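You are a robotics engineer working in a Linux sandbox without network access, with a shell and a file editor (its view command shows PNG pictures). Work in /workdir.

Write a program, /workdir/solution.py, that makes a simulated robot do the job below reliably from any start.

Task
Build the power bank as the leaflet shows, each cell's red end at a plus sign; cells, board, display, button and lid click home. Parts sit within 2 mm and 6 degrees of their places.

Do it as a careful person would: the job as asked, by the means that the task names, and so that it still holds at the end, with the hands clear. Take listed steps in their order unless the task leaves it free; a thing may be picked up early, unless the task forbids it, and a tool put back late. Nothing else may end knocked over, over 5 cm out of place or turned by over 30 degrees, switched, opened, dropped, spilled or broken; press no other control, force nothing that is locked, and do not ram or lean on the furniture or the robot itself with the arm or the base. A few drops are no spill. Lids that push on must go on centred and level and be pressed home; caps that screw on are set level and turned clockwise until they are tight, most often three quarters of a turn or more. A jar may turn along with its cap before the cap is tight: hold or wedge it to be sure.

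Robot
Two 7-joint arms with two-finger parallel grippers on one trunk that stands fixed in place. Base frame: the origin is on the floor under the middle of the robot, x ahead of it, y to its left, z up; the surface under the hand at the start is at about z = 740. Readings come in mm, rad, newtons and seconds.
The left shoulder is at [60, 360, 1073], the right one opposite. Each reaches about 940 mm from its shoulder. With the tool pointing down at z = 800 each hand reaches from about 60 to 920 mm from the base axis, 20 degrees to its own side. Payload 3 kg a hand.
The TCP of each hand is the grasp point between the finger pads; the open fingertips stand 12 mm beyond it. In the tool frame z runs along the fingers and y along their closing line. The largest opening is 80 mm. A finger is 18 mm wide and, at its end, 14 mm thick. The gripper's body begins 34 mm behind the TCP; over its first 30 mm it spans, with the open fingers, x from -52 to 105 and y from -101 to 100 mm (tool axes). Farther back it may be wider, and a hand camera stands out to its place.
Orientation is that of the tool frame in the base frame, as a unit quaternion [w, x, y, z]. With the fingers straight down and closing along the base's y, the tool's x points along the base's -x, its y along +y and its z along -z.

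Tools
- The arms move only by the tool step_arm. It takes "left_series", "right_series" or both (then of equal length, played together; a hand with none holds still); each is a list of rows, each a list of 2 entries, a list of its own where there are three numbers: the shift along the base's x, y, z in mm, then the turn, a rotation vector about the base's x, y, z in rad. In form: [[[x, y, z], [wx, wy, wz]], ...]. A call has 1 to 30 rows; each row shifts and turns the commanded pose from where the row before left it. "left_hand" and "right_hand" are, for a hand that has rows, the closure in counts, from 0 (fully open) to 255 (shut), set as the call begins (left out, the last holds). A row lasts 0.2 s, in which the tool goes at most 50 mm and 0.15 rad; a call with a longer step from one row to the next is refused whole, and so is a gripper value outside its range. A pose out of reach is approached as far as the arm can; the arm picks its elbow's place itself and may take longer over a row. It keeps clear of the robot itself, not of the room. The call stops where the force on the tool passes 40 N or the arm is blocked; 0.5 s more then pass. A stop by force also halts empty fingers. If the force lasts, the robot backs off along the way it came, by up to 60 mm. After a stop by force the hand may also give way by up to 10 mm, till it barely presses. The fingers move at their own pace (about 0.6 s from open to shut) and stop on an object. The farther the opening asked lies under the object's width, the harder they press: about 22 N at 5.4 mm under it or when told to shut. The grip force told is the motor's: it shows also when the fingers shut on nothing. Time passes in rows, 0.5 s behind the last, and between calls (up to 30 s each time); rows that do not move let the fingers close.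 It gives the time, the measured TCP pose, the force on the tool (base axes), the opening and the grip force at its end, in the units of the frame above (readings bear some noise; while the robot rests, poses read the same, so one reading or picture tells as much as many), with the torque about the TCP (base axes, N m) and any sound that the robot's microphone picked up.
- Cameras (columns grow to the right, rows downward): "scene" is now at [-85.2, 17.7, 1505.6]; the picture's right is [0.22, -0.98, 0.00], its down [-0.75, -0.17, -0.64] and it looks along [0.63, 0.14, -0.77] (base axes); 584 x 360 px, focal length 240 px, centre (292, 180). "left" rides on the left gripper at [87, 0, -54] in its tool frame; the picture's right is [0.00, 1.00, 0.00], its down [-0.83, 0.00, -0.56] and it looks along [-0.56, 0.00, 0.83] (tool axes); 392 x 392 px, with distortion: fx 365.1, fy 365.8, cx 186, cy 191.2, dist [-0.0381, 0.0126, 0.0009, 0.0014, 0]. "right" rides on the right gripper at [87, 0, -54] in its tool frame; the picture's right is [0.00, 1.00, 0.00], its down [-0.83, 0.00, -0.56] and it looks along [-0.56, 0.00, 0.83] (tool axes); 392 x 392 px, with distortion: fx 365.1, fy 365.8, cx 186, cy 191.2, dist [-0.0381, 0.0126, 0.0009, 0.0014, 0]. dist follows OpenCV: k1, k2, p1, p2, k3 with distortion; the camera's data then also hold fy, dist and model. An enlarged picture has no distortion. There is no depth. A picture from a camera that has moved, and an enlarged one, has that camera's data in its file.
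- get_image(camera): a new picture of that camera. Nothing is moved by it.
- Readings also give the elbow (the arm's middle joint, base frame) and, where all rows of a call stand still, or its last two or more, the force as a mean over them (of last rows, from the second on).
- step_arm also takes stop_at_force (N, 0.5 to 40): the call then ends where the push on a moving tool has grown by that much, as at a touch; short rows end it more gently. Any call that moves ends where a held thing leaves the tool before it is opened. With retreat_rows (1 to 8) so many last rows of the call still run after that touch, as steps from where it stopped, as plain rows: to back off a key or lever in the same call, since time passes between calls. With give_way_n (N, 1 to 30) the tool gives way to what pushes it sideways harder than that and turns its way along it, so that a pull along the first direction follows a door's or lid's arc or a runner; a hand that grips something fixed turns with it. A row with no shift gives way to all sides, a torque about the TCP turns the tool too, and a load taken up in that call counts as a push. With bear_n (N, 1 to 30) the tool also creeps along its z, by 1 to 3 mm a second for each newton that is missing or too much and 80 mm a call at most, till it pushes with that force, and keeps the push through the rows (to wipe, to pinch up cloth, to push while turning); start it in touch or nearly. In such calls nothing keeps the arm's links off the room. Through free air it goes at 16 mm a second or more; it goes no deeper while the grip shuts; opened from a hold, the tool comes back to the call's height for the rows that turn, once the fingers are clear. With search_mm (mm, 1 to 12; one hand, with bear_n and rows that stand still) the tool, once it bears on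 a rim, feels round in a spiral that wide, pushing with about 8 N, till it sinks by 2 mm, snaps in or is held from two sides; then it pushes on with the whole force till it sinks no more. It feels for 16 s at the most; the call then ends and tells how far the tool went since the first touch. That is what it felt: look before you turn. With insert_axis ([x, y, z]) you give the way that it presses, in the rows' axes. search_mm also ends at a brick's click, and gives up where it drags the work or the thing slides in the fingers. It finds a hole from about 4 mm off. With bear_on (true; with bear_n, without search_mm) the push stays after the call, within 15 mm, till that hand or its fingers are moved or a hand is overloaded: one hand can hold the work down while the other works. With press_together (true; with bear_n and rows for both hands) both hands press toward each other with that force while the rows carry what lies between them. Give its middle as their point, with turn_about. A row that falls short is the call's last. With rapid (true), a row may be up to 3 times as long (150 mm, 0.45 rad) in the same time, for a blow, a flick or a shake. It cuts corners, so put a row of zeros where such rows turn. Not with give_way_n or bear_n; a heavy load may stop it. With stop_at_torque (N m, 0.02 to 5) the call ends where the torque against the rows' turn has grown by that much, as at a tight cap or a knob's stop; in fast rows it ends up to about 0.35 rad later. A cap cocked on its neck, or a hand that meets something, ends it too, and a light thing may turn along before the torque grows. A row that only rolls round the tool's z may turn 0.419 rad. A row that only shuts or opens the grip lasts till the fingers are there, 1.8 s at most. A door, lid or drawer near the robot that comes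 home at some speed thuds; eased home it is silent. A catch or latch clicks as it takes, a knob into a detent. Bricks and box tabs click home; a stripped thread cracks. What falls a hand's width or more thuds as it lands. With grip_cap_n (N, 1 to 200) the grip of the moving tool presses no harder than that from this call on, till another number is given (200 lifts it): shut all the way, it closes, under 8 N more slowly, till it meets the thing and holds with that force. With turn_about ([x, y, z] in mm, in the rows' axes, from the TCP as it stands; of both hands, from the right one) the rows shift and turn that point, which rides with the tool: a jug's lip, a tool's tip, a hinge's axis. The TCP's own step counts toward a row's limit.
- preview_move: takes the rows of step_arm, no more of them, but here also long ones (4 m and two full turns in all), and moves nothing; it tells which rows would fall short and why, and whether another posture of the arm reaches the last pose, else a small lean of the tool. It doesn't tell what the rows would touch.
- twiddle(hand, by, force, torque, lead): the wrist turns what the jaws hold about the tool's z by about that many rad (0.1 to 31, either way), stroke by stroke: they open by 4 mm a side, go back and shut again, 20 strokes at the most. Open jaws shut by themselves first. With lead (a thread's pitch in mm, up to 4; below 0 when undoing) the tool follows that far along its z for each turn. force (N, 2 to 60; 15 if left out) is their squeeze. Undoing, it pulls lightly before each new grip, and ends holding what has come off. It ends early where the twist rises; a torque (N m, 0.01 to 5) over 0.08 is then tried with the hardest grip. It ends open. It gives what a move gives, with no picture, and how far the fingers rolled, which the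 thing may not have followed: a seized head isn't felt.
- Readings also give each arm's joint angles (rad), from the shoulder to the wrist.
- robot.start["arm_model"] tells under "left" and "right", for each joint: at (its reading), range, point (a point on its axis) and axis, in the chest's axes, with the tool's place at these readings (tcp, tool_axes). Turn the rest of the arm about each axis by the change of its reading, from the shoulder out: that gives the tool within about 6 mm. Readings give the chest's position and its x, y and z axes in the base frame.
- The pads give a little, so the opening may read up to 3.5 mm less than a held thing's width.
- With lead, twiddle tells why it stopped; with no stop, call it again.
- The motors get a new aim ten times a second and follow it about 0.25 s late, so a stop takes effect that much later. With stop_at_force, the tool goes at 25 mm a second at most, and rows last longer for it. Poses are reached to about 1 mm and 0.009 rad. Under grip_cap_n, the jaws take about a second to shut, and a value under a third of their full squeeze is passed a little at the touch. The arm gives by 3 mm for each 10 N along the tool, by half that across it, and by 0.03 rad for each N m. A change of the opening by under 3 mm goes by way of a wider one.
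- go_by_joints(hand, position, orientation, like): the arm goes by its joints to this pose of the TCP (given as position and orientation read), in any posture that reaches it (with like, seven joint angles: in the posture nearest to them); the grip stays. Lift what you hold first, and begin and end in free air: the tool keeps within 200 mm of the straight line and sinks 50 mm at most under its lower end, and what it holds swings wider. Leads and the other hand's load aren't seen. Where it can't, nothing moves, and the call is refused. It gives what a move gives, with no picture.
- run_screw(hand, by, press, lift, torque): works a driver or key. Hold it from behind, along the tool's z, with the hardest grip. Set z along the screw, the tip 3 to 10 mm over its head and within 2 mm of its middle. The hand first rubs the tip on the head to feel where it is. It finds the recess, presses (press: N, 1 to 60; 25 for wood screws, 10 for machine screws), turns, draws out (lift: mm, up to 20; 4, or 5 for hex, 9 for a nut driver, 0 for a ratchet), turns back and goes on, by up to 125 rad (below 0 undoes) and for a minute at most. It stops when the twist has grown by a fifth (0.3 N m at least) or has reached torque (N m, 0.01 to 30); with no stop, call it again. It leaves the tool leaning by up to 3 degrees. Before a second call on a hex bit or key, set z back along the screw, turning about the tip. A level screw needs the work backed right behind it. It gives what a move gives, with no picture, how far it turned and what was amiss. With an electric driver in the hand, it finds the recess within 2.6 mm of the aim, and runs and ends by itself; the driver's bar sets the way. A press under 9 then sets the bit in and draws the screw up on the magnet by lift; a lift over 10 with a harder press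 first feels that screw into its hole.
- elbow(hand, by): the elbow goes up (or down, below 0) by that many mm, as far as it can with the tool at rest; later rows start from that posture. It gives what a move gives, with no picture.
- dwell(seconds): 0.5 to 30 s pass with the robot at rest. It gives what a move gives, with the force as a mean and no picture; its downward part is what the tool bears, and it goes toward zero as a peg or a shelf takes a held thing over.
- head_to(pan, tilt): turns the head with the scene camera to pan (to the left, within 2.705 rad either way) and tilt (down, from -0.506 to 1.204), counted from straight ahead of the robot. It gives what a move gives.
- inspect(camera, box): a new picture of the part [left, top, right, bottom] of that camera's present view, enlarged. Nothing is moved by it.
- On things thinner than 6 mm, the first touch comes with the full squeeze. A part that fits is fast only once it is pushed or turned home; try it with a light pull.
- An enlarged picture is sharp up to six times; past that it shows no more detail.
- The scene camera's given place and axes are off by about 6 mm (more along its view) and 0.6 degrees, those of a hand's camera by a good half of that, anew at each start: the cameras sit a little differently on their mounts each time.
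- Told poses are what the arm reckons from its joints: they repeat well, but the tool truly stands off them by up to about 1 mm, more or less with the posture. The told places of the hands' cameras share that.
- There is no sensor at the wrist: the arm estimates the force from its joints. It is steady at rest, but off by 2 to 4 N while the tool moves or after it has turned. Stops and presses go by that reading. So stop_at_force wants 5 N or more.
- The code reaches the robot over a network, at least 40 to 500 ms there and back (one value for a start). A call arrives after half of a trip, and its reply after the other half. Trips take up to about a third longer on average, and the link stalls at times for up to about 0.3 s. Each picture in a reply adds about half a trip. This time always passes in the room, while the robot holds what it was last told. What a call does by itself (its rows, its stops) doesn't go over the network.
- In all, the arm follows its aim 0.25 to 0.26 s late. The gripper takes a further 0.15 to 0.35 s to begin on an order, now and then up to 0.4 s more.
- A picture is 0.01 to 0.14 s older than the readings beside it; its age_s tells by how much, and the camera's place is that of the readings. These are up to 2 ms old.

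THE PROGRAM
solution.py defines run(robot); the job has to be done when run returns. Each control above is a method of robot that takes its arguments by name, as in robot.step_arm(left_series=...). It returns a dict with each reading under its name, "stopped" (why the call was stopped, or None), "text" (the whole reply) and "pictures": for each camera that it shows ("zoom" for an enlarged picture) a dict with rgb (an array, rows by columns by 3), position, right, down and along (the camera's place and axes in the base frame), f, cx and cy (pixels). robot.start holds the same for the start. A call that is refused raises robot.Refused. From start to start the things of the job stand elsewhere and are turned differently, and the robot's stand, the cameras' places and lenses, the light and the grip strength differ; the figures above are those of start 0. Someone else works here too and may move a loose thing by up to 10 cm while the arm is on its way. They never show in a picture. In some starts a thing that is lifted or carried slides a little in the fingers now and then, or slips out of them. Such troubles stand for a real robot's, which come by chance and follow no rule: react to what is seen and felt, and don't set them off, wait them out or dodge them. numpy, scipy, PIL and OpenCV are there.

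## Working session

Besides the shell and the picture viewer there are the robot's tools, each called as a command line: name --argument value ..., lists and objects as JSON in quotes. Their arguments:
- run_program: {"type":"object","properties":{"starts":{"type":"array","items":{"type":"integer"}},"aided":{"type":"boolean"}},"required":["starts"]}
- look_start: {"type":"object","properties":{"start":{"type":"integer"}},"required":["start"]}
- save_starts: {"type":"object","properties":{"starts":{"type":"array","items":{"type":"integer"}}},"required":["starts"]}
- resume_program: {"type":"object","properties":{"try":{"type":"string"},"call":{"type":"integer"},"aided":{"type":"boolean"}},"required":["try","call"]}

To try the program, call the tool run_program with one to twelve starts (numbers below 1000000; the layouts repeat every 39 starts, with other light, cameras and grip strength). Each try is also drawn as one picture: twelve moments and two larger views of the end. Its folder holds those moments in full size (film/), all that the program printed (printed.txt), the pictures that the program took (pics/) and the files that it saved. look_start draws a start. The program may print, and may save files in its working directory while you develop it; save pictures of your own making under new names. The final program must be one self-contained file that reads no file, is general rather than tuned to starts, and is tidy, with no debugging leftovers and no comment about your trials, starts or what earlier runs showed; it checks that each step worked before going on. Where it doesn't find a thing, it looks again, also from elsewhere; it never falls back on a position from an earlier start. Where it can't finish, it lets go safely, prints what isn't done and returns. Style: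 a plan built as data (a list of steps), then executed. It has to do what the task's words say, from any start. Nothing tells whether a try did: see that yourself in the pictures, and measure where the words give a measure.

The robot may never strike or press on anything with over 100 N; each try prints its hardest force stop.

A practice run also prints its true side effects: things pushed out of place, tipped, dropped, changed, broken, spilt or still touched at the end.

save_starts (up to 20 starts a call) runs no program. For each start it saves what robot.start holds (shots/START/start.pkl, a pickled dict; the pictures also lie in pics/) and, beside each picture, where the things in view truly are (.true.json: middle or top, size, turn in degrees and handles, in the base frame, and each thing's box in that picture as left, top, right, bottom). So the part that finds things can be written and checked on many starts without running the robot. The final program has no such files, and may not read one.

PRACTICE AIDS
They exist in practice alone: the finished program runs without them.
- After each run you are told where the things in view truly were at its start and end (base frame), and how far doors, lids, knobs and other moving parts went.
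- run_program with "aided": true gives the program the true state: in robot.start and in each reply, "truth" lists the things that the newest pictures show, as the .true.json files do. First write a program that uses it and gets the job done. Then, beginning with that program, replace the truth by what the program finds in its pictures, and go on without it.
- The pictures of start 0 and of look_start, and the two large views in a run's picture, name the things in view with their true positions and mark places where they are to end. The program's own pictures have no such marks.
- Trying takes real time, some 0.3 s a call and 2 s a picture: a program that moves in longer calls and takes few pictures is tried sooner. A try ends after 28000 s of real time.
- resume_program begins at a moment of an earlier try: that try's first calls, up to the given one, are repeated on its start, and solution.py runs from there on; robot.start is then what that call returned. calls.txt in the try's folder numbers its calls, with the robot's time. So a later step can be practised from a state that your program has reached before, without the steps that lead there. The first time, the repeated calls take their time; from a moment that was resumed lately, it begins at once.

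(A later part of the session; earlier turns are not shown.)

```bash
cd /workdir; ls; ls runs 2>/dev/null | tail -15
```

```text
__pycache__
dev
mont.py
pics
runs
shots
solution.py
src
start0
tmp
063_start4
064_start30
065_start28
066_start224
066_start225
066_start226
066_start227
066_start228
066_start229
066_start230
066_start231
066_start232
066_start233
066_start234
066_start235
```

```bash
cd /workdir; cat src/60_builder.py
```

```text
# ---------------------------------------------------------------- doing the work

class Mishap(Exception):
    """Something went otherwise than planned; the builder looks again and tries anew."""


class Held(NamedTuple):
    kind: Kind
    grip: Grip
    origin: np.ndarray
    inside: np.ndarray      # the part's pose in the tool frame


class Builder:
    ASIDES = (0, 0, 30, -30, 0, 55, -55, 30, -30, 0, 55, -55)
    CARRY = TABLE + 36.0
    HOVER = 28.0
    STATIONS = {"right": [(x, -60) for x in (390, 545, 700)] + [(x, -290) for x in (700, 545, 390)],
                "left": [(x, 170) for x in (390, 545, 700)] + [(x, 400) for x in (700, 545, 390)]}

    def __init__(self, robot):
        self.heard = set()
        self.hands = [Hand(robot, name, self.heard) for name in ("right", "left")]
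        self.hand = self.hands[1]
        self.scene = Scene(self.hands)
        self.held = None
        self.aside = 0.0
        self.left_as_found = False

    # ---- moving

    def travel(self, goal, **options):
        """Up, across and down to the goal, keeping away from the leaflets and the shoulder."""
        hand, bench = self.hand, self.scene.bench
        outline = gripper_points(WIDEST)
        if self.held:
            outline = np.r_[outline, self.held.kind.corners(self.held.inside)]
        ends = [shifted(T, max(0, self.CARRY - apply(T, outline)[:, 2].min()) * UP) for T in (hand.aim, goal)]
        way = [ends[0], ends[1], goal]
        if bench:
            radius = np.linalg.norm(outline[:, :2], axis=1).max()
            lane = hand.shoulder[0] + hand.NEAREST + 40, bench.nearest_foot(ends[0][1, 3], ends[1][1, 3], radius) - radius
            if angle_between(*ends) > 8 or distance(*ends) > 150:
                way[1:1] = [shifted(T, [np.clip(T[0, 3], *lane) - T[0, 3], 0, 0]) for T in ends]
        way = [b for a, b in zip([hand.aim] + way, way) if distance(a, b) > 0.1 or angle_between(a, b) > 0.1]
        if not hand.move(*way, **options):
            raise Mishap(f"the {hand.name} hand stopped on its way: {hand.reading['stopped']}")
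        if options.get("rest", 4) and (distance(hand.T, goal) > 6 or angle_between(hand.T, goal) > 4):
            self.scene.failed.append((hand, goal))
            raise Mishap(f"the {hand.name} hand falls short")

    def park(self):
        self.travel(tool_pose(self.hand.parking, 0), opening=WIDEST)
        self.hand.tuck_elbow()

    def use(self, hand):
        if hand is not self.hand:
            self.park()
            self.hand = hand

    # ---- looking

    def survey(self, heading=0.0):
        """Looks over the whole table with both hands."""
        views = []
        for hand in sorted(self.hands, key=lambda h: h is self.hand):
            self.use(hand)
            for x, y in self.STATIONS[hand.name]:
                if not hand.move(tool_pose((x, y, 937), heading), opening=WIDEST):
                    raise Mishap("the arm was stopped while looking round")
                if hand.correction is None:
                    hand.calibrate()
                views.append(read_colours(hand.look()))
        self.scene.bench = Bench(views)
        self.scene.seen = {kind: [] for kind in KINDS}
        for view in views:
            self.scene.note(view)

    def overlook(self, point, aside=0.0):
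        """Brings a camera over this point, a hand's length away, and notes what lies there."""
        self.use(min(self.hands, key=lambda h: h.span(point) - 80 * (h is self.hand and h.span(point) < 780)))
        hand = self.hand
        heading = 0.6 * hand.bearing(point) + aside
        place = np.r_[point[:2], TABLE + 140] - about_z(heading) @ [45, 0, 0]
        place[:2] -= unit(place[:2] - hand.shoulder[:2]) * (hand.span(place) - np.clip(hand.span(place), hand.NEAREST + 25, hand.REACH - 25))
        place[0] = min(place[0], self.scene.bench.nearest_foot(place[1], place[1], 110) - 45)
        self.travel(tool_pose(place, heading), opening=WIDEST)
        hand.tuck_elbow()
        view = read_colours(hand.look())
        self.scene.note(view)
        return view

    def confirm(self, kind, sighting):
        """The exact pose of a sighting, if an enlarged picture shows that kind's edges there."""
        scene, guess = self.scene, sighting.T
        view = self.hand.look(kind.corners(guess), 9)
        shape, others = scene.shape_of(kind), scene.hiders(kind, guess)

        def settle(T, tilt):
            found = fit(shape, T, view, view.doubt(T, 1.5 + 0.012 * kind.size, 7, (tilt, tilt, min(250 / kind.size, 7))), others)
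            return fit(shape, kind.tidy(found.T), view, view.doubt(found.T, 0.7, 3, (tilt / 2, tilt / 2, 2)), others)

        upset = kind in scene.upset
        guesses = kind.ways_to_lie(guess, view.eye) if kind in (CASE, LID) or upset and len(kind.rests) > 1 else [guess]
        tilts = [(0.5, 0), (4, 0.07)] + [(12, 0.12)] * upset
        lying = [max(((settle(T, tilt), cost) for tilt, cost in tilts), key=lambda f: f[0].support - f[1])[0] for T in guesses]
        leaning = [settle(tipped, 12) for T in guesses * upset for tipped in kind.ways_to_lean(T)]
        fits = lying + [Fit(f.T, f.support, 0.8 * f.evidence) for f in leaning if f.support > 0.62]
        for found in sorted(fits, key=lambda f: -f.evidence):
            plain = found.T[2, 2] > 0.96
            if found.support > max(0.45, 0.25 / sighting.support) and (plain or not scene.case_shows_through(kind, found.T, view)):
                return Fit(kind.grounded(kind.tidy(found.T), view.eye), sighting.support)
        return None

    def examine(self, kind, guess, aside):
        """Goes over a sighting; returns the pose of the part that is found near it, or None, and the sightings that were looked at."""
        scene = self.scene
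        wide = self.overlook(kind.middle(guess.T), aside)
        near = sorted((s for s in scene.seen[kind] if wide.shows(kind.corners(s.T))), key=lambda s: distance(s.T, guess.T) / 100 - s.support)[:2]
        for sighting in near:
            found = self.confirm(kind, sighting)
            scene.forget(kind, sighting.T)
            if found or kind not in scene.last_at:
                scene.last_at[kind] = wide.on_level(wide.project(kind.middle(sighting.T)), TABLE + 16)
            if found:
                scene.seen[kind].insert(0, found)
                return found.T, near
        return None, near or [guess]

    def locate(self, kind, appeal=lambda sighting: sighting.support):
        """Finds a part of this kind, going by the appeal of its sightings; looks from other sides and round anew if need be."""
        scene = self.scene
        for again, aside in enumerate((self.aside, 35, -35)):
            if again:
                scene.upset.add(kind)
                self.survey(aside / 2)
            dismissed, guess = [], None
            for look in range(6):
                sightings = [s for s in scene.seen[kind] if all(distance(s.T, d.T) > 20 for d in dismissed)]
                once_more = look == 1 and guess.support > 0.55
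                if not sightings and not once_more:
                    break
                guess = guess if once_more else max(sightings, key=appeal)
                P, looked_at = self.examine(kind, guess, aside - np.copysign(45, aside) * once_more)
                if P is not None:
                    return P
                dismissed += looked_at
        raise Mishap(f"no {kind.name} is to be seen")

    def see_case(self, view, others=()):
        """Takes the case's pose anew from a close view; returns whether it shows there."""
        scene, fits = self.scene, []
        for size in (1.5, 4.5):
            if not fits or fits[0].support < 0.48:
                fits.append(fit(scene.assembly, scene.case, view, doubt((size, size, 1.2), (0.1, 0.1, 0.6 * size)), others))
        found = max(fits, key=lambda f: f.support - 0.01 * distance(f.T, scene.case))
        shows = found.support > 0.28 and found.evidence > 15
        if shows:
            scene.case = found.T
        return shows

    def expect_case(self, view, others=()):
        if not self.see_case(view, others):
            self.scene.case = None
            raise Mishap("the case is not where it was")

    def hover(self, tools, look_at, others=()):
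        """Brings the handier empty hand to one of these poses in the case's frame, and sees the case at these points."""
        scene = self.scene
        hand, tool = min(product(self.hands, [scene.case @ T for T in tools]), key=lambda way: scene.effort(*way, 50, []))
        self.use(hand)
        self.travel(tool, opening=50)
        self.expect_case(hand.look(look_at, 8), others)

    def see_held(self, view):
        """Takes the held part's pose in the fingers anew from a close view."""
        kind, guess = self.held.kind, view.tool @ self.held.inside
        unsure = doubt((1.2, 0.3, 1.2), (0.7, min(6.0, 300 / kind.size), 0.7), view.tool)
        found = max((fit(kind.shape, guess, view, unsure * size) for size in (1, 3)), key=lambda f: f.support - 0.02 * distance(f.T, guess))
        if found.support < 0.33 and found.evidence < 0:
            raise Mishap(f"the {kind.name} does not show between the fingers")
        self.held = self.held._replace(inside=inverse(view.tool) @ kind.tidy(found.T))
        return found.T

    # ---- handling

    def pick(self, kind, P, choice):
        """Looks at the part once more from close by, takes it and lifts it."""
        self.use(choice.hand)
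        hand, grip, shape = self.hand, choice.grip, self.scene.shape_of(kind)
        if self.scene.bench.left - P[1, 3] < 250:
            self.travel(shifted(P @ grip.G, 115 * UP), opening=choice.opening)
            hand.tuck_elbow()
        self.travel(shifted(P @ grip.G, 30 * UP), opening=choice.opening)
        view = hand.look(kind.corners(P), 8)
        unsure = doubt((1.5, 1.5, 2), (1.5, 2.5 if kind.size < 100 else 1, min(2, 100 / kind.size)), P)
        found = max((fit(shape, P, view, unsure * size, self.scene.hiders(kind, P)) for size in (1, 2.5)), key=lambda f: f.support)
        if found.support < 0.48:
            raise Mishap(f"the {kind.name} is not where it was")
        P = kind.grounded(found.T, view.eye) if kind.rest(P).degrees else kind.tidy(found.T)
        tool = P @ grip.G
        self.scene.failed.append((hand, tool))
        hand.move(shifted(tool, 22 * UP), stride=10, rest=1)
        if not hand.move(tool, stride=4, stop_at_force=9) and distance(hand.T, tool) > 2:
            hand.rise(30)
            raise Mishap(f"the fingers met something on their way to the {kind.name}")
        hand.set_opening(0)
        if not -4.5 < hand.opening - grip.width < 2.5:
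            hand.set_opening(choice.opening)
            hand.rise(30)
            raise Mishap(f"the fingers did not close on the {kind.name} as they should")
        self.scene.failed.pop()
        self.scene.forget(kind, P)
        self.scene.last_at.pop(kind, None)
        self.held = Held(kind, grip, P, inverse(hand.T) @ P)
        self.left_as_found = False
        hand.rise(20, stride=8, rest=0)
        self.heard.discard("snap")
        if self.lid_comes_along():
            self.work_loose(choice.opening + 4)
            raise Mishap(f"the {kind.name} was caught in the lid")

    def lid_comes_along(self):
        """Whether the held part lay on the lid and has lifted it."""
        hand, held = self.hand, self.held
        L = self.scene.lid_under(held.kind, held.origin)
        if L is None:
            return False
        hand.play([STILL] * 5)
        view = hand.look()
        part, unsure = view.tool @ held.inside, doubt((3, 3, 1), (1.5, 1.5, 2))
        lying, lifted = (fit(LID.shape, T, view, unsure, [(held.kind.shape, part)]) for T in (L, part @ inverse(held.origin) @ L))
        return lifted.support > 0.4 and lifted.evidence > lying.evidence

    def work_loose(self, opening):
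        """Sets the held part back and takes it anew, turned a little to and fro, till it springs up; then lets it go."""
        hand, origin = self.hand, self.held.origin
        tool = origin @ self.held.grip.G
        hand.move(tool, stride=3, stop_at_force=7)
        for degrees in (5, -5) * 12:
            hand.move(pose(about_z(degrees) @ tool[:3, :3], tool[:3, 3]), opening=opening, rest=2)
            height = hand.T[2, 3]
            hand.set_opening(0)
            if hand.T[2, 3] > height + 1.8:
                break
        self.let_go(origin)

    def carry(self, goal):
        """Brings the held part to this pose; gently, since what falls rolls on at the pace it was carried at."""
        self.travel(goal @ inverse(self.held.inside), stride=15)
        if self.hand.opening < 0.5 * self.held.grip.width - 1.2:
            raise Mishap(f"the {self.held.kind.name} left the fingers")

    def lower(self, goal):
        """Lowers the held part to this pose without turning it; returns the height that it stopped short by."""
        hand, kind = self.hand, self.held.kind
        end = kind.middle(goal) - (hand.T @ self.held.inside)[:3, :3] @ kind.shape.middle() - hand.T[:3, :3] @ self.held.inside[:3, 3]
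        if hand.slide(end + 8 * UP, stride=3, rest=2, stop_at_force=7):
            hand.slide(end, stride=1.5, stop_at_force=7)
        return hand.T[2, 3] - end[2]

    def let_go(self, place):
        self.hand.set_opening(min(self.held.grip.width + 6, WIDEST))
        self.scene.seen[self.held.kind].insert(0, Fit(place, 1.0))
        self.held = None
        self.hand.rise(28)

    def put_down(self, goal):
        """Sets the held part on the table at this pose."""
        self.carry(shifted(goal, 25 * UP))
        if self.lower(goal) > 6:
            self.hand.rise(20)
            self.scene.bench.cover(self.held.kind.corners(goal))
            raise Mishap(f"something lies where the {self.held.kind.name} was to be set down")
        self.let_go(goal)

    def pull(self, kind, P, choice):
        """Sets the fingers behind or round a part and draws it along the table."""
        if choice.cost == np.inf:
            raise Mishap(f"no hand can reach the {kind.name}")
        self.use(choice.hand)
        hand, tool = self.hand, P @ choice.grip.G
        self.travel(shifted(tool, 25 * UP), opening=choice.opening)
        if hand.move(tool, stride=3, stop_at_force=7):
            hand.set_opening(0)
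            hand.move(choice.goal @ choice.grip.G, stride=3, stop_at_force=9)
            hand.set_opening(choice.opening)
            hand.slide(hand.aim[:3, 3] + 4 * unit(P[:3, 3] - choice.goal[:3, 3]), rest=1)
        else:
            self.scene.failed.append((hand, tool))
        hand.rise(30)

    def align(self, step, goal_in_case, beyond):
        """Holds the part over its place, as the camera shows both."""
        hand, scene, kind = self.hand, self.scene, step.kind
        lift = self.HOVER - kind.corners(goal_in_case)[:, 2].min()
        for _ in range(3):
            hover = shifted(scene.case @ goal_in_case, lift * UP)
            aside = -step.peek * (hover @ inverse(self.held.inside))[:3, 0]
            self.carry(shifted(hover, aside))
            view = hand.look(np.r_[kind.corners(hand.T @ self.held.inside), scene.surroundings(step)], 12)
            part = self.see_held(view)
            self.expect_case(view, [(kind.shape, part)])
            wanted = shifted(scene.case @ goal_in_case, lift * UP)
            if distance(shifted(wanted, aside), part) < 3 and angle_between(wanted, part) < 3:
                break
        hand.move(shifted(wanted, -beyond * hand.aim[:3, 0]) @ inverse(self.held.inside), stride=8)

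    def set_in(self, step, goal_in_case):
        """Lowers the held part into its place and lets it go; tries a little before and beyond it where it lands on a rim."""
        hand, scene = self.hand, self.scene
        for beyond in (0, 0, 0.8, -0.8):
            self.align(step, goal_in_case, beyond)
            goal = scene.case @ goal_in_case
            height = scene.release_height(step, goal @ inverse(self.held.inside), self.held.grip.width)
            if height is None:
                break
            if self.lower(shifted(goal, height * UP - beyond * hand.aim[:3, 0])) < 1.5 or "snap" in self.heard:
                return self.let_go(goal)
            hand.rise(15)
        scene.failed.append((hand, hand.aim))
        raise Mishap(f"the {step.kind.name} does not go into its place")

    def offset_of(self, step, height):
        """How the part lies off its place, as a close picture shows it."""
        scene, kind = self.scene, step.kind
        view = self.hand.look(scene.surroundings(step), 8)
        guess = shifted(scene.case @ step.homes()[0], height * UP)
        found = fit(kind.shape, guess, view, doubt((1, 1, 1.5), min(3, 200 / kind.size)), [(scene.assembly, scene.case)])
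        self.see_case(view, [(kind.shape, found.T)])
        return scene.offset(step, found)

    def press(self, points, force):
        """Presses on these points of the case's frame with shut fingers, and comes back."""
        hand, start = self.hand, self.hand.aim
        hand.set_opening(0)
        for end in apply(self.scene.case, points) + FINGERTIP * UP:
            hand.slide(end + 11 * UP, stride=15, rest=1)
            if force:
                hand.slide(end - (4 + 0.3 * force) * UP, stride=1.5, stop_at_force=force)
            elif hand.slide(end + 4 * UP, stride=1.5, stop_at_force=6):
                for height in np.arange(3.5, -6, -0.5):
                    if "snap" not in self.heard:
                        hand.slide(end + height * UP, rest=2)
            hand.slide(end + 14 * UP, stride=8, rest=0)
        hand.move(start, stride=10, opening=50)

    def finish(self, step):
        """Presses the part home, till it has clicked if it is one that clicks, and sees that it sits in its place."""
        name = step.kind.name
        offset = self.offset_of(step, step.rests)
        if "snap" not in self.heard and not offset.within(3, step.rests + 4, 12):
            raise Mishap(f"the {name} lies askew")
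        if step.clicks or not offset.within(1.8, 1.5, 5):
            for force in step.forces:
                self.press(np.add(step.presses, step.home), force)
                if "snap" in self.heard:
                    break
            offset = self.offset_of(step, 0)
        if step.clicks and "snap" not in self.heard:
            raise Mishap(f"the {name} does not click home")
        if not (offset.within(3, 4, 6) or offset.support < 0.6 if step.clicks else offset.within(1.8, 1.8, 5.5)):
            raise Mishap(f"the {name} does not sit in its place")

    def refasten(self):
        """Presses on the charging board's edge, since a push on what sits on the board can pop it loose."""
        tools = [tool_pose(np.add(BOARD_EDGE, 48 * UP), heading) for heading in ACROSS]
        self.hover(tools, apply(self.scene.case, lattice([(40, 92), (-25, 25), (0, 20)], 60)))
        self.press([BOARD_EDGE], 12)
        self.heard.clear()

    def brush(self, point):
        """Strokes across the case at this point with shut fingers, to push off what has fallen on it."""
        scene = self.scene
        x, y, _ = np.clip(apply(inverse(scene.case), point), -88, 88)
        start, end = ((x, np.copysign(1, y) * across, scene.top(x) + FINGERTIP) for across in (-42, 50))
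        self.hover([tool_pose((x, 0, 60), heading) for heading in ACROSS], apply(scene.case, lattice([(x - 30, x + 30), (-25, 25), (0, 20)], 60)))
        hand = self.hand
        hand.slide(apply(scene.case, start) + 20 * UP, stride=15, opening=0)
        hand.slide(apply(scene.case, start), stride=3, stop_at_force=7)
        hand.slide(np.r_[apply(scene.case, end)[:2], hand.aim[2, 3]], stride=3, stop_at_force=7)
        hand.rise(30)
        self.look_again(apply(scene.case, end))

    # ---- the plan

    def shift(self, kind, P, choice):
        """Brings a part elsewhere on the table as chosen, or else pulls it nearer."""
        if choice.cost < np.inf:
            self.pick(kind, P, choice)
            self.put_down(choice.goal)
        else:
            self.pull(kind, P, self.scene.pull(kind, P))

    def shift_case(self, choice):
        P, self.scene.case = self.scene.case, None
        self.shift(CASE, P, choice)

    def settle_case(self):
        """Finds the case and, if it lies awkwardly, moves it to where the hands can work on it."""
        scene = self.scene
        for _ in range(4):
            scene.case = self.locate(CASE)
            propped = apply(scene.case, CASE.shape.corners()[::2])[:, 2].max() > TABLE + 4
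            now = scene.unhandiness(CASE, scene.case, scene.case) + 8 * propped
            choice = scene.case_move(now) if now > 2.5 else NO_WAY
            if choice.cost > 25 and now < 15:
                return
            self.shift_case(choice)
        raise Mishap("the case cannot be brought within reach")

    def move_case_off(self, point):
        """Sets the case elsewhere, away from a part that lies against it at this point."""
        choice = self.scene.case_aside()
        if choice.cost < np.inf:
            self.shift_case(choice)
            self.look_again(point)

    def look_again(self, point):
        """Finds the case anew, and sees what lies at this point."""
        self.scene.case = None
        self.settle_case()
        self.overlook(point)

    def lies_in_place(self, step, P):
        """Whether the part at P has come to lie in its place already; a hand then stands over it."""
        scene = self.scene
        if self.left_as_found and "snap" not in self.heard or not scene.offset(step, Fit(P, 1)).within(7, step.rests + 9, 15):
            return False
        tools = [shifted(home @ grip.G, 32 * UP) for home in step.homes() for grip in step.kind.setting]
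        self.hover(tools, scene.surroundings(step), [(step.kind.shape, P)])
        self.left_as_found = "snap" in self.heard or self.offset_of(step, step.rests).within(2.5, step.rests + 3, 8)
        return self.left_as_found

    def place(self, step):
        """Finds a part for this step and sets it into its place; moves it or stands it up first where need be."""
        scene, kind = self.scene, step.kind
        for _ in range(7):
            P = self.locate(kind, lambda sighting: scene.appeal(step, sighting))
            if self.lies_in_place(step, P):
                del scene.last_at[kind]
                return
            direct = scene.direct(step, P, P)
            detour = scene.detour(step, P) if direct.cost > 9 else NO_WAY
            if direct.cost < detour.cost + 9:
                self.pick(kind, P, direct)
                return self.set_in(step, inverse(scene.case) @ direct.goal)
            self.shift(kind, P, detour)
        raise Mishap(f"no hand can bring the {kind.name} to the case")

    def do(self, step, remedy):
        """One try at a step, with this remedy first if its part was last on or against the case."""
        scene = self.scene
        if scene.bench is None:
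            self.survey()
        if scene.case is None:
            self.settle_case()
        if "pop" in self.heard and scene.loose[PORT] > scene.loose[BOARD]:
            self.refasten()
        if remedy and step.kind in scene.last_at and scene.over_case(scene.last_at[step.kind], 30):
            remedy(scene.last_at[step.kind])
        self.place(step)
        self.finish(step)
        scene.seat(step)
        self.heard.discard("snap")

    def recover(self):
        """Frees the hand after a mishap. What it still holds is set down; what it has lost is looked for."""
        hand, held = self.hand, self.held
        self.scene.upset.add(held.kind)
        hand.play([STILL] * 3)
        for goal in self.scene.resting_places(hand, held):
            if hand.opening > 1.5:
                with suppress(Mishap):
                    return self.put_down(goal)
        if hand.opening > 1.5:
            hand.slide(np.r_[hand.aim[:2, 3], TABLE + FINGERTIP + 2], stride=4, stop_at_force=7)
        last = hand.T @ held.inside
        self.let_go(last)
        self.scene.last_at[held.kind] = held.kind.middle(last)
        with suppress(Mishap):
            self.overlook(held.kind.middle(last))

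    def carry_out(self, step):
        """Tries a step several times, looking from another side each time; returns whether it is done."""
        remedies = cycle((None, None, self.brush, self.move_case_off))
        for tries, (self.aside, remedy) in enumerate(zip(self.ASIDES, remedies), 1):
            try:
                self.do(step, remedy)
                return True
            except (Mishap, self.hand.robot.Refused) as mishap:
                print(f"{step.title}: {mishap}")
                self.scene.upset.add(step.kind)
                if self.held:
                    self.recover()
                self.hand.tuck_elbow()
                if tries % 4 == 0:
                    self.scene.bench = None
        return False

    def build(self):
        """Works through the plan and clears the hands; returns the steps that are not done."""
        done = len(list(takewhile(self.carry_out, PLAN)))
        with suppress(Mishap):
            self.park()
        return PLAN[done:]


def run(robot):
    left = Builder(robot).build()
    print("Not done: " + ", ".join(step.title for step in left) if left else "The power bank is built.")
```

```bash
cd /workdir; cat src/30_hand.py; cat runs/066_start233/printed.txt; grep -n "" runs/066_start233/calls.txt | cut -c1-220 | sed -n 1,5p; wc -l runs/066_start233/calls.txt; ls runs/066_start233
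```

```text
# ---------------------------------------------------------------- the hands

FINGERS_DOWN = np.diag([-1.0, 1.0, -1.0])
CAMERA_MOUNT = pose(np.array([[0, -0.82687, -0.56239], [1, 0, 0], [0, -0.56239, 0.82687]]), (86.5, 0, -53.1))
FINGERTIP = 12.0
WIDEST = 80.0
STILL = [[0.0, 0.0, 0.0], [0.0, 0.0, 0.0]]

FINGER_POINTS = np.r_[lattice([(-8.5, 8.5), (0, 14.3), (12, 12)], 2.5),
                      [(k * 9, y, z) for k, y, z in product(SIDES, np.linspace(0, 14.3, 7), (8, 2, -5))],
                      lattice([(-11, 11), (22, 22), (-30, -5.5)], 8)]
BODY_POINTS = np.r_[lattice([(-20, 20), (-101, 101), (-34, -34)], 13), lattice([(-20, 20), (-101, 101), (-100, -100)], 50),
                    lattice([(-52, -52), (-17, 17), (-84, -43)], 20), lattice([(-44, 44), (-44, 44), (-200, -105)], 90),
                    [(x, y, z) for x, z in ((94, -48), (111, -72), (92, -85), (75, -61)) for y in (-21, 0, 21)]]


def gripper_points(opening):
    """Points on the outside of the gripper, in the tool frame."""
    finger = FINGER_POINTS + [0, opening / 2, 0]
    return np.r_[finger, finger * [1, -1, 1], BODY_POINTS]


def tool_pose(p, heading, lean=(0, 0, 0)):
    """The tool at p, fingers down; at heading 0 its camera is on the robot's side."""
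    return pose(turn(lean) @ about_z(heading) @ FINGERS_DOWN, p)


def heading_and_lean(T):
    axis = np.cross(-UP, T[:3, 2])
    lean = unit(axis) * np.arctan2(np.linalg.norm(axis), -T[2, 2])
    return yaw_of(turn(-lean) @ T[:3, :3] @ FINGERS_DOWN), lean


class Hand:
    """One arm with its gripper and camera. Poses are in the frame in which its camera is told."""

    NEAREST, REACH, MOST_TWIST = 300.0, 795.0, 158.0

    def __init__(self, robot, name, heard):
        self.robot, self.name, self.heard = robot, name, heard
        self.side = 1 if name == "left" else -1
        self.shoulder = np.array([60.0, 360.0 * self.side, 1073.0])
        self.parking = np.array([640.0, 370.0 * self.side, 1220.0])
        self.reading = robot.start
        self.lens = robot.start["pictures"][name]
        self.offset = np.zeros(3)
        self.correction = None
        self.aim = self.T

    def read(self, what):
        return np.array(self.reading[f"{self.name}_{what}"], float)

    @property
    def T(self):
        w, x, y, z = self.read("orientation")
        return pose(Rotation.from_quat([x, y, z, w]).as_matrix(), self.read("position") + self.offset)

    @property
    def opening(self):
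        return float(self.read("gripper_width"))

    def bearing(self, p):
        return np.degrees(np.arctan2(p[1] - self.shoulder[1], p[0] - self.shoulder[0]))

    def span(self, p):
        return np.linalg.norm(p[:2] - self.shoulder[:2])

    def twist(self, T):
        """Degrees that the wrist is turned from the middle of its range at this pose."""
        return wrap(heading_and_lean(T)[0] - self.bearing(T[:3, 3]) + 45 * self.side)

    def strain(self, T):
        """How near this pose comes to the ends of the arm's reach, twist and lean; infinite beyond them."""
        span, ahead = self.span(T[:3, 3]), unit(T[:2, 3] - self.shoulder[:2])
        outward, sideways = T[:2, 2] @ ahead, T[:2, 2] @ [-ahead[1], ahead[0]]
        farthest, nearest = self.REACH + min(outward * 140, outward * 255), max(self.NEAREST + outward * 210, 90 + outward * 845)
        spare = min(farthest - span, span - nearest)
        twist, lean = abs(self.twist(T)) / self.MOST_TWIST, np.arccos(np.clip(-T[2, 2], -1, 1))
        return np.exp(-spare / 15) + twist ** 4 + 1.5 * lean + 20 * sideways ** 4 if spare > 0 and twist < 1 and lean < 0.92 else np.inf

    def play(self, rows, opening=None, **options):
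        """Plays rows and returns whether they ran to their end."""
        if opening is not None:
            options[f"{self.name}_hand"] = int(np.clip(round(255 * (1 - opening / WIDEST)), 0, 255))
        for start in range(0, len(rows), 30):
            self.reading = self.robot.step_arm(**{f"{self.name}_series": rows[start:start + 30]}, **options)
            self.heard.update(re.findall(r"\b(?:snap|pop)\b", self.reading["text"]))
            if self.reading["stopped"]:
                self.aim = self.T
                return False
        return True

    def rows_to(self, goal, start, stride, swing=7.0):
        """Rows along a straight line, the wrist turning the way that keeps it within its range."""
        (heading, lean), (_, goal_lean) = heading_and_lean(start), heading_and_lean(goal)
        roll = self.twist(goal) - self.twist(start) + self.bearing(goal[:3, 3]) - self.bearing(start[:3, 3])
        way = goal[:3, 3] - start[:3, 3]
        arc = abs(roll) + np.degrees(np.linalg.norm(goal_lean - lean))
        count = int(max(np.linalg.norm(way) / stride, arc / swing)) + 1
        weights = np.r_[0.5, np.ones(count - 1), 0.5] if count > 2 else np.ones(count)
        shares = np.r_[0, np.cumsum(weights)] / weights.sum()
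        stops = [tool_pose(start[:3, 3] + s * way, heading + s * roll, lean + s * (goal_lean - lean)) for s in shares]
        return [[(b[:3, 3] - a[:3, 3]).tolist(), rotvec(b[:3, :3] @ a[:3, :3].T).tolist()] for a, b in zip(stops, stops[1:])]

    def move(self, *goals, stride=40.0, rest=4, **options):
        """Goes through these poses and returns whether nothing stopped the arm."""
        rows = []
        for goal in goals:
            rows, self.aim = rows + self.rows_to(goal, self.aim, stride), goal
        if not self.play(rows + [STILL] * rest, **options):
            return False
        if rest >= 4 and "stop_at_force" not in options:
            miss = self.T[:3, 3] - self.aim[:3, 3]
            far = np.linalg.norm(miss) > 4 or angle_between(self.T, self.aim) > 2
            self.aim = self.T if far else shifted(self.aim, 0.3 * miss)
        return True

    def slide(self, to, **options):
        """Moves the TCP to this point and leaves the tool turned as it is."""
        return self.move(pose(self.aim[:3, :3], to), **options)

    def rise(self, by, **options):
        return self.slide(self.aim[:3, 3] + by * UP, **{"stride": 12.0, **options})

    def tuck_elbow(self):
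        """The elbow wanders aside as the wrist turns. High over the table, this brings it back with the tool at rest."""
        angles, position = self.read("joint angles"), self.read("position")
        if abs(angles[2]) > 0.2 and position[2] > TABLE + 110:
            like = angles + angles[2] * np.array([1, 0, -1, 0, 0.6, 0, 0])
            with suppress(self.robot.Refused):
                self.reading = self.robot.go_by_joints(hand=self.name, position=position.tolist(),
                                                       orientation=self.read("orientation").tolist(), like=like.tolist())
                self.aim = self.T

    def set_opening(self, opening):
        self.play([STILL] * 5, opening=opening)

    def look(self, points=None, border=0.0):
        """A picture from the hand's camera, enlarged to these points and a border in mm around them."""
        correction = np.eye(4) if self.correction is None else self.correction
        height, width = self.lens["rgb"].shape[:2]
        box = np.array([0, 0, width, height])
        if points is not None:
            q = apply(inverse(self.T @ CAMERA_MOUNT @ correction), points)
            q[:, 2] = np.maximum(q[:, 2], 30)
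            pixels = np.array([self.lens["cx"], self.lens["cy"]]) + self.lens["f"] * q[:, :2] / q[:, 2:]
            pad = border * self.lens["f"] / q[:, 2:]
            low, high = np.maximum((pixels - pad).min(0), 0), np.minimum((pixels + pad).max(0), box[2:])
            side = np.clip((high - low).max(), width / 6, min(width, height))
            corner = np.clip((low + high - side) / 2, 0, box[2:] - side)
            box = np.r_[corner, corner + side]
        picture = self.robot.inspect(camera=self.name, box=[int(round(v)) for v in box])["pictures"]["zoom"]
        view = View(picture, correction)
        view.tool = view.told @ inverse(CAMERA_MOUNT)
        view.hiders = [(finger_shape(self.opening), view.tool)]
        change = view.tool[:3, 3] - self.T[:3, 3]
        self.offset, self.aim = self.offset + change, shifted(self.aim, change)
        return view

    def calibrate(self):
        """Finds how the camera truly sits on its mount, from where it sees the fingers."""
        self.set_opening(30)
        view = self.look(apply(self.T, [(9, -30, -6), (9, 30, 12)]), 8)
        fingers, view.hiders = finger_shape(self.opening), []
        found = fit(fingers, view.tool, view, doubt(3.5, (0, 0, 0.3), view.tool))
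        found = fit(fingers, found.T, view, doubt(0.7, (0, 0, 0.3), view.tool))
        if found.support > 0.5:
            self.correction = inverse(view.told) @ view.tool @ inverse(found.T) @ view.T
        self.set_opening(WIDEST)
second near cell: the fingers did not close on the cell as they should
second near cell: the fingers did not close on the cell as they should
display: the fingers did not close on the display as they should
display: the fingers did not close on the display as they should
display: the fingers did not close on the display as they should
display: the fingers did not close on the display as they should
display: the fingers did not close on the display as they should
display: the fingers did not close on the display as they should
display: the display is not where it was
display: the fingers did not close on the display as they should
display: the fingers did not close on the display as they should
display: the fingers did not close on the display as they should
display: the fingers did not close on the display as they should
display: the display is not where it was
Not done: display, button, torch plate, port plate, lid
1:1 3.1 s step_arm
2:2 6.2 s step_arm
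3:3 8.9 s step_arm
4:4 9.3 s inspect
5:5 12.1 s step_arm
418 runs/066_start233/calls.txt
calls.txt
film
film.png
pics
printed.txt
solution.py
```

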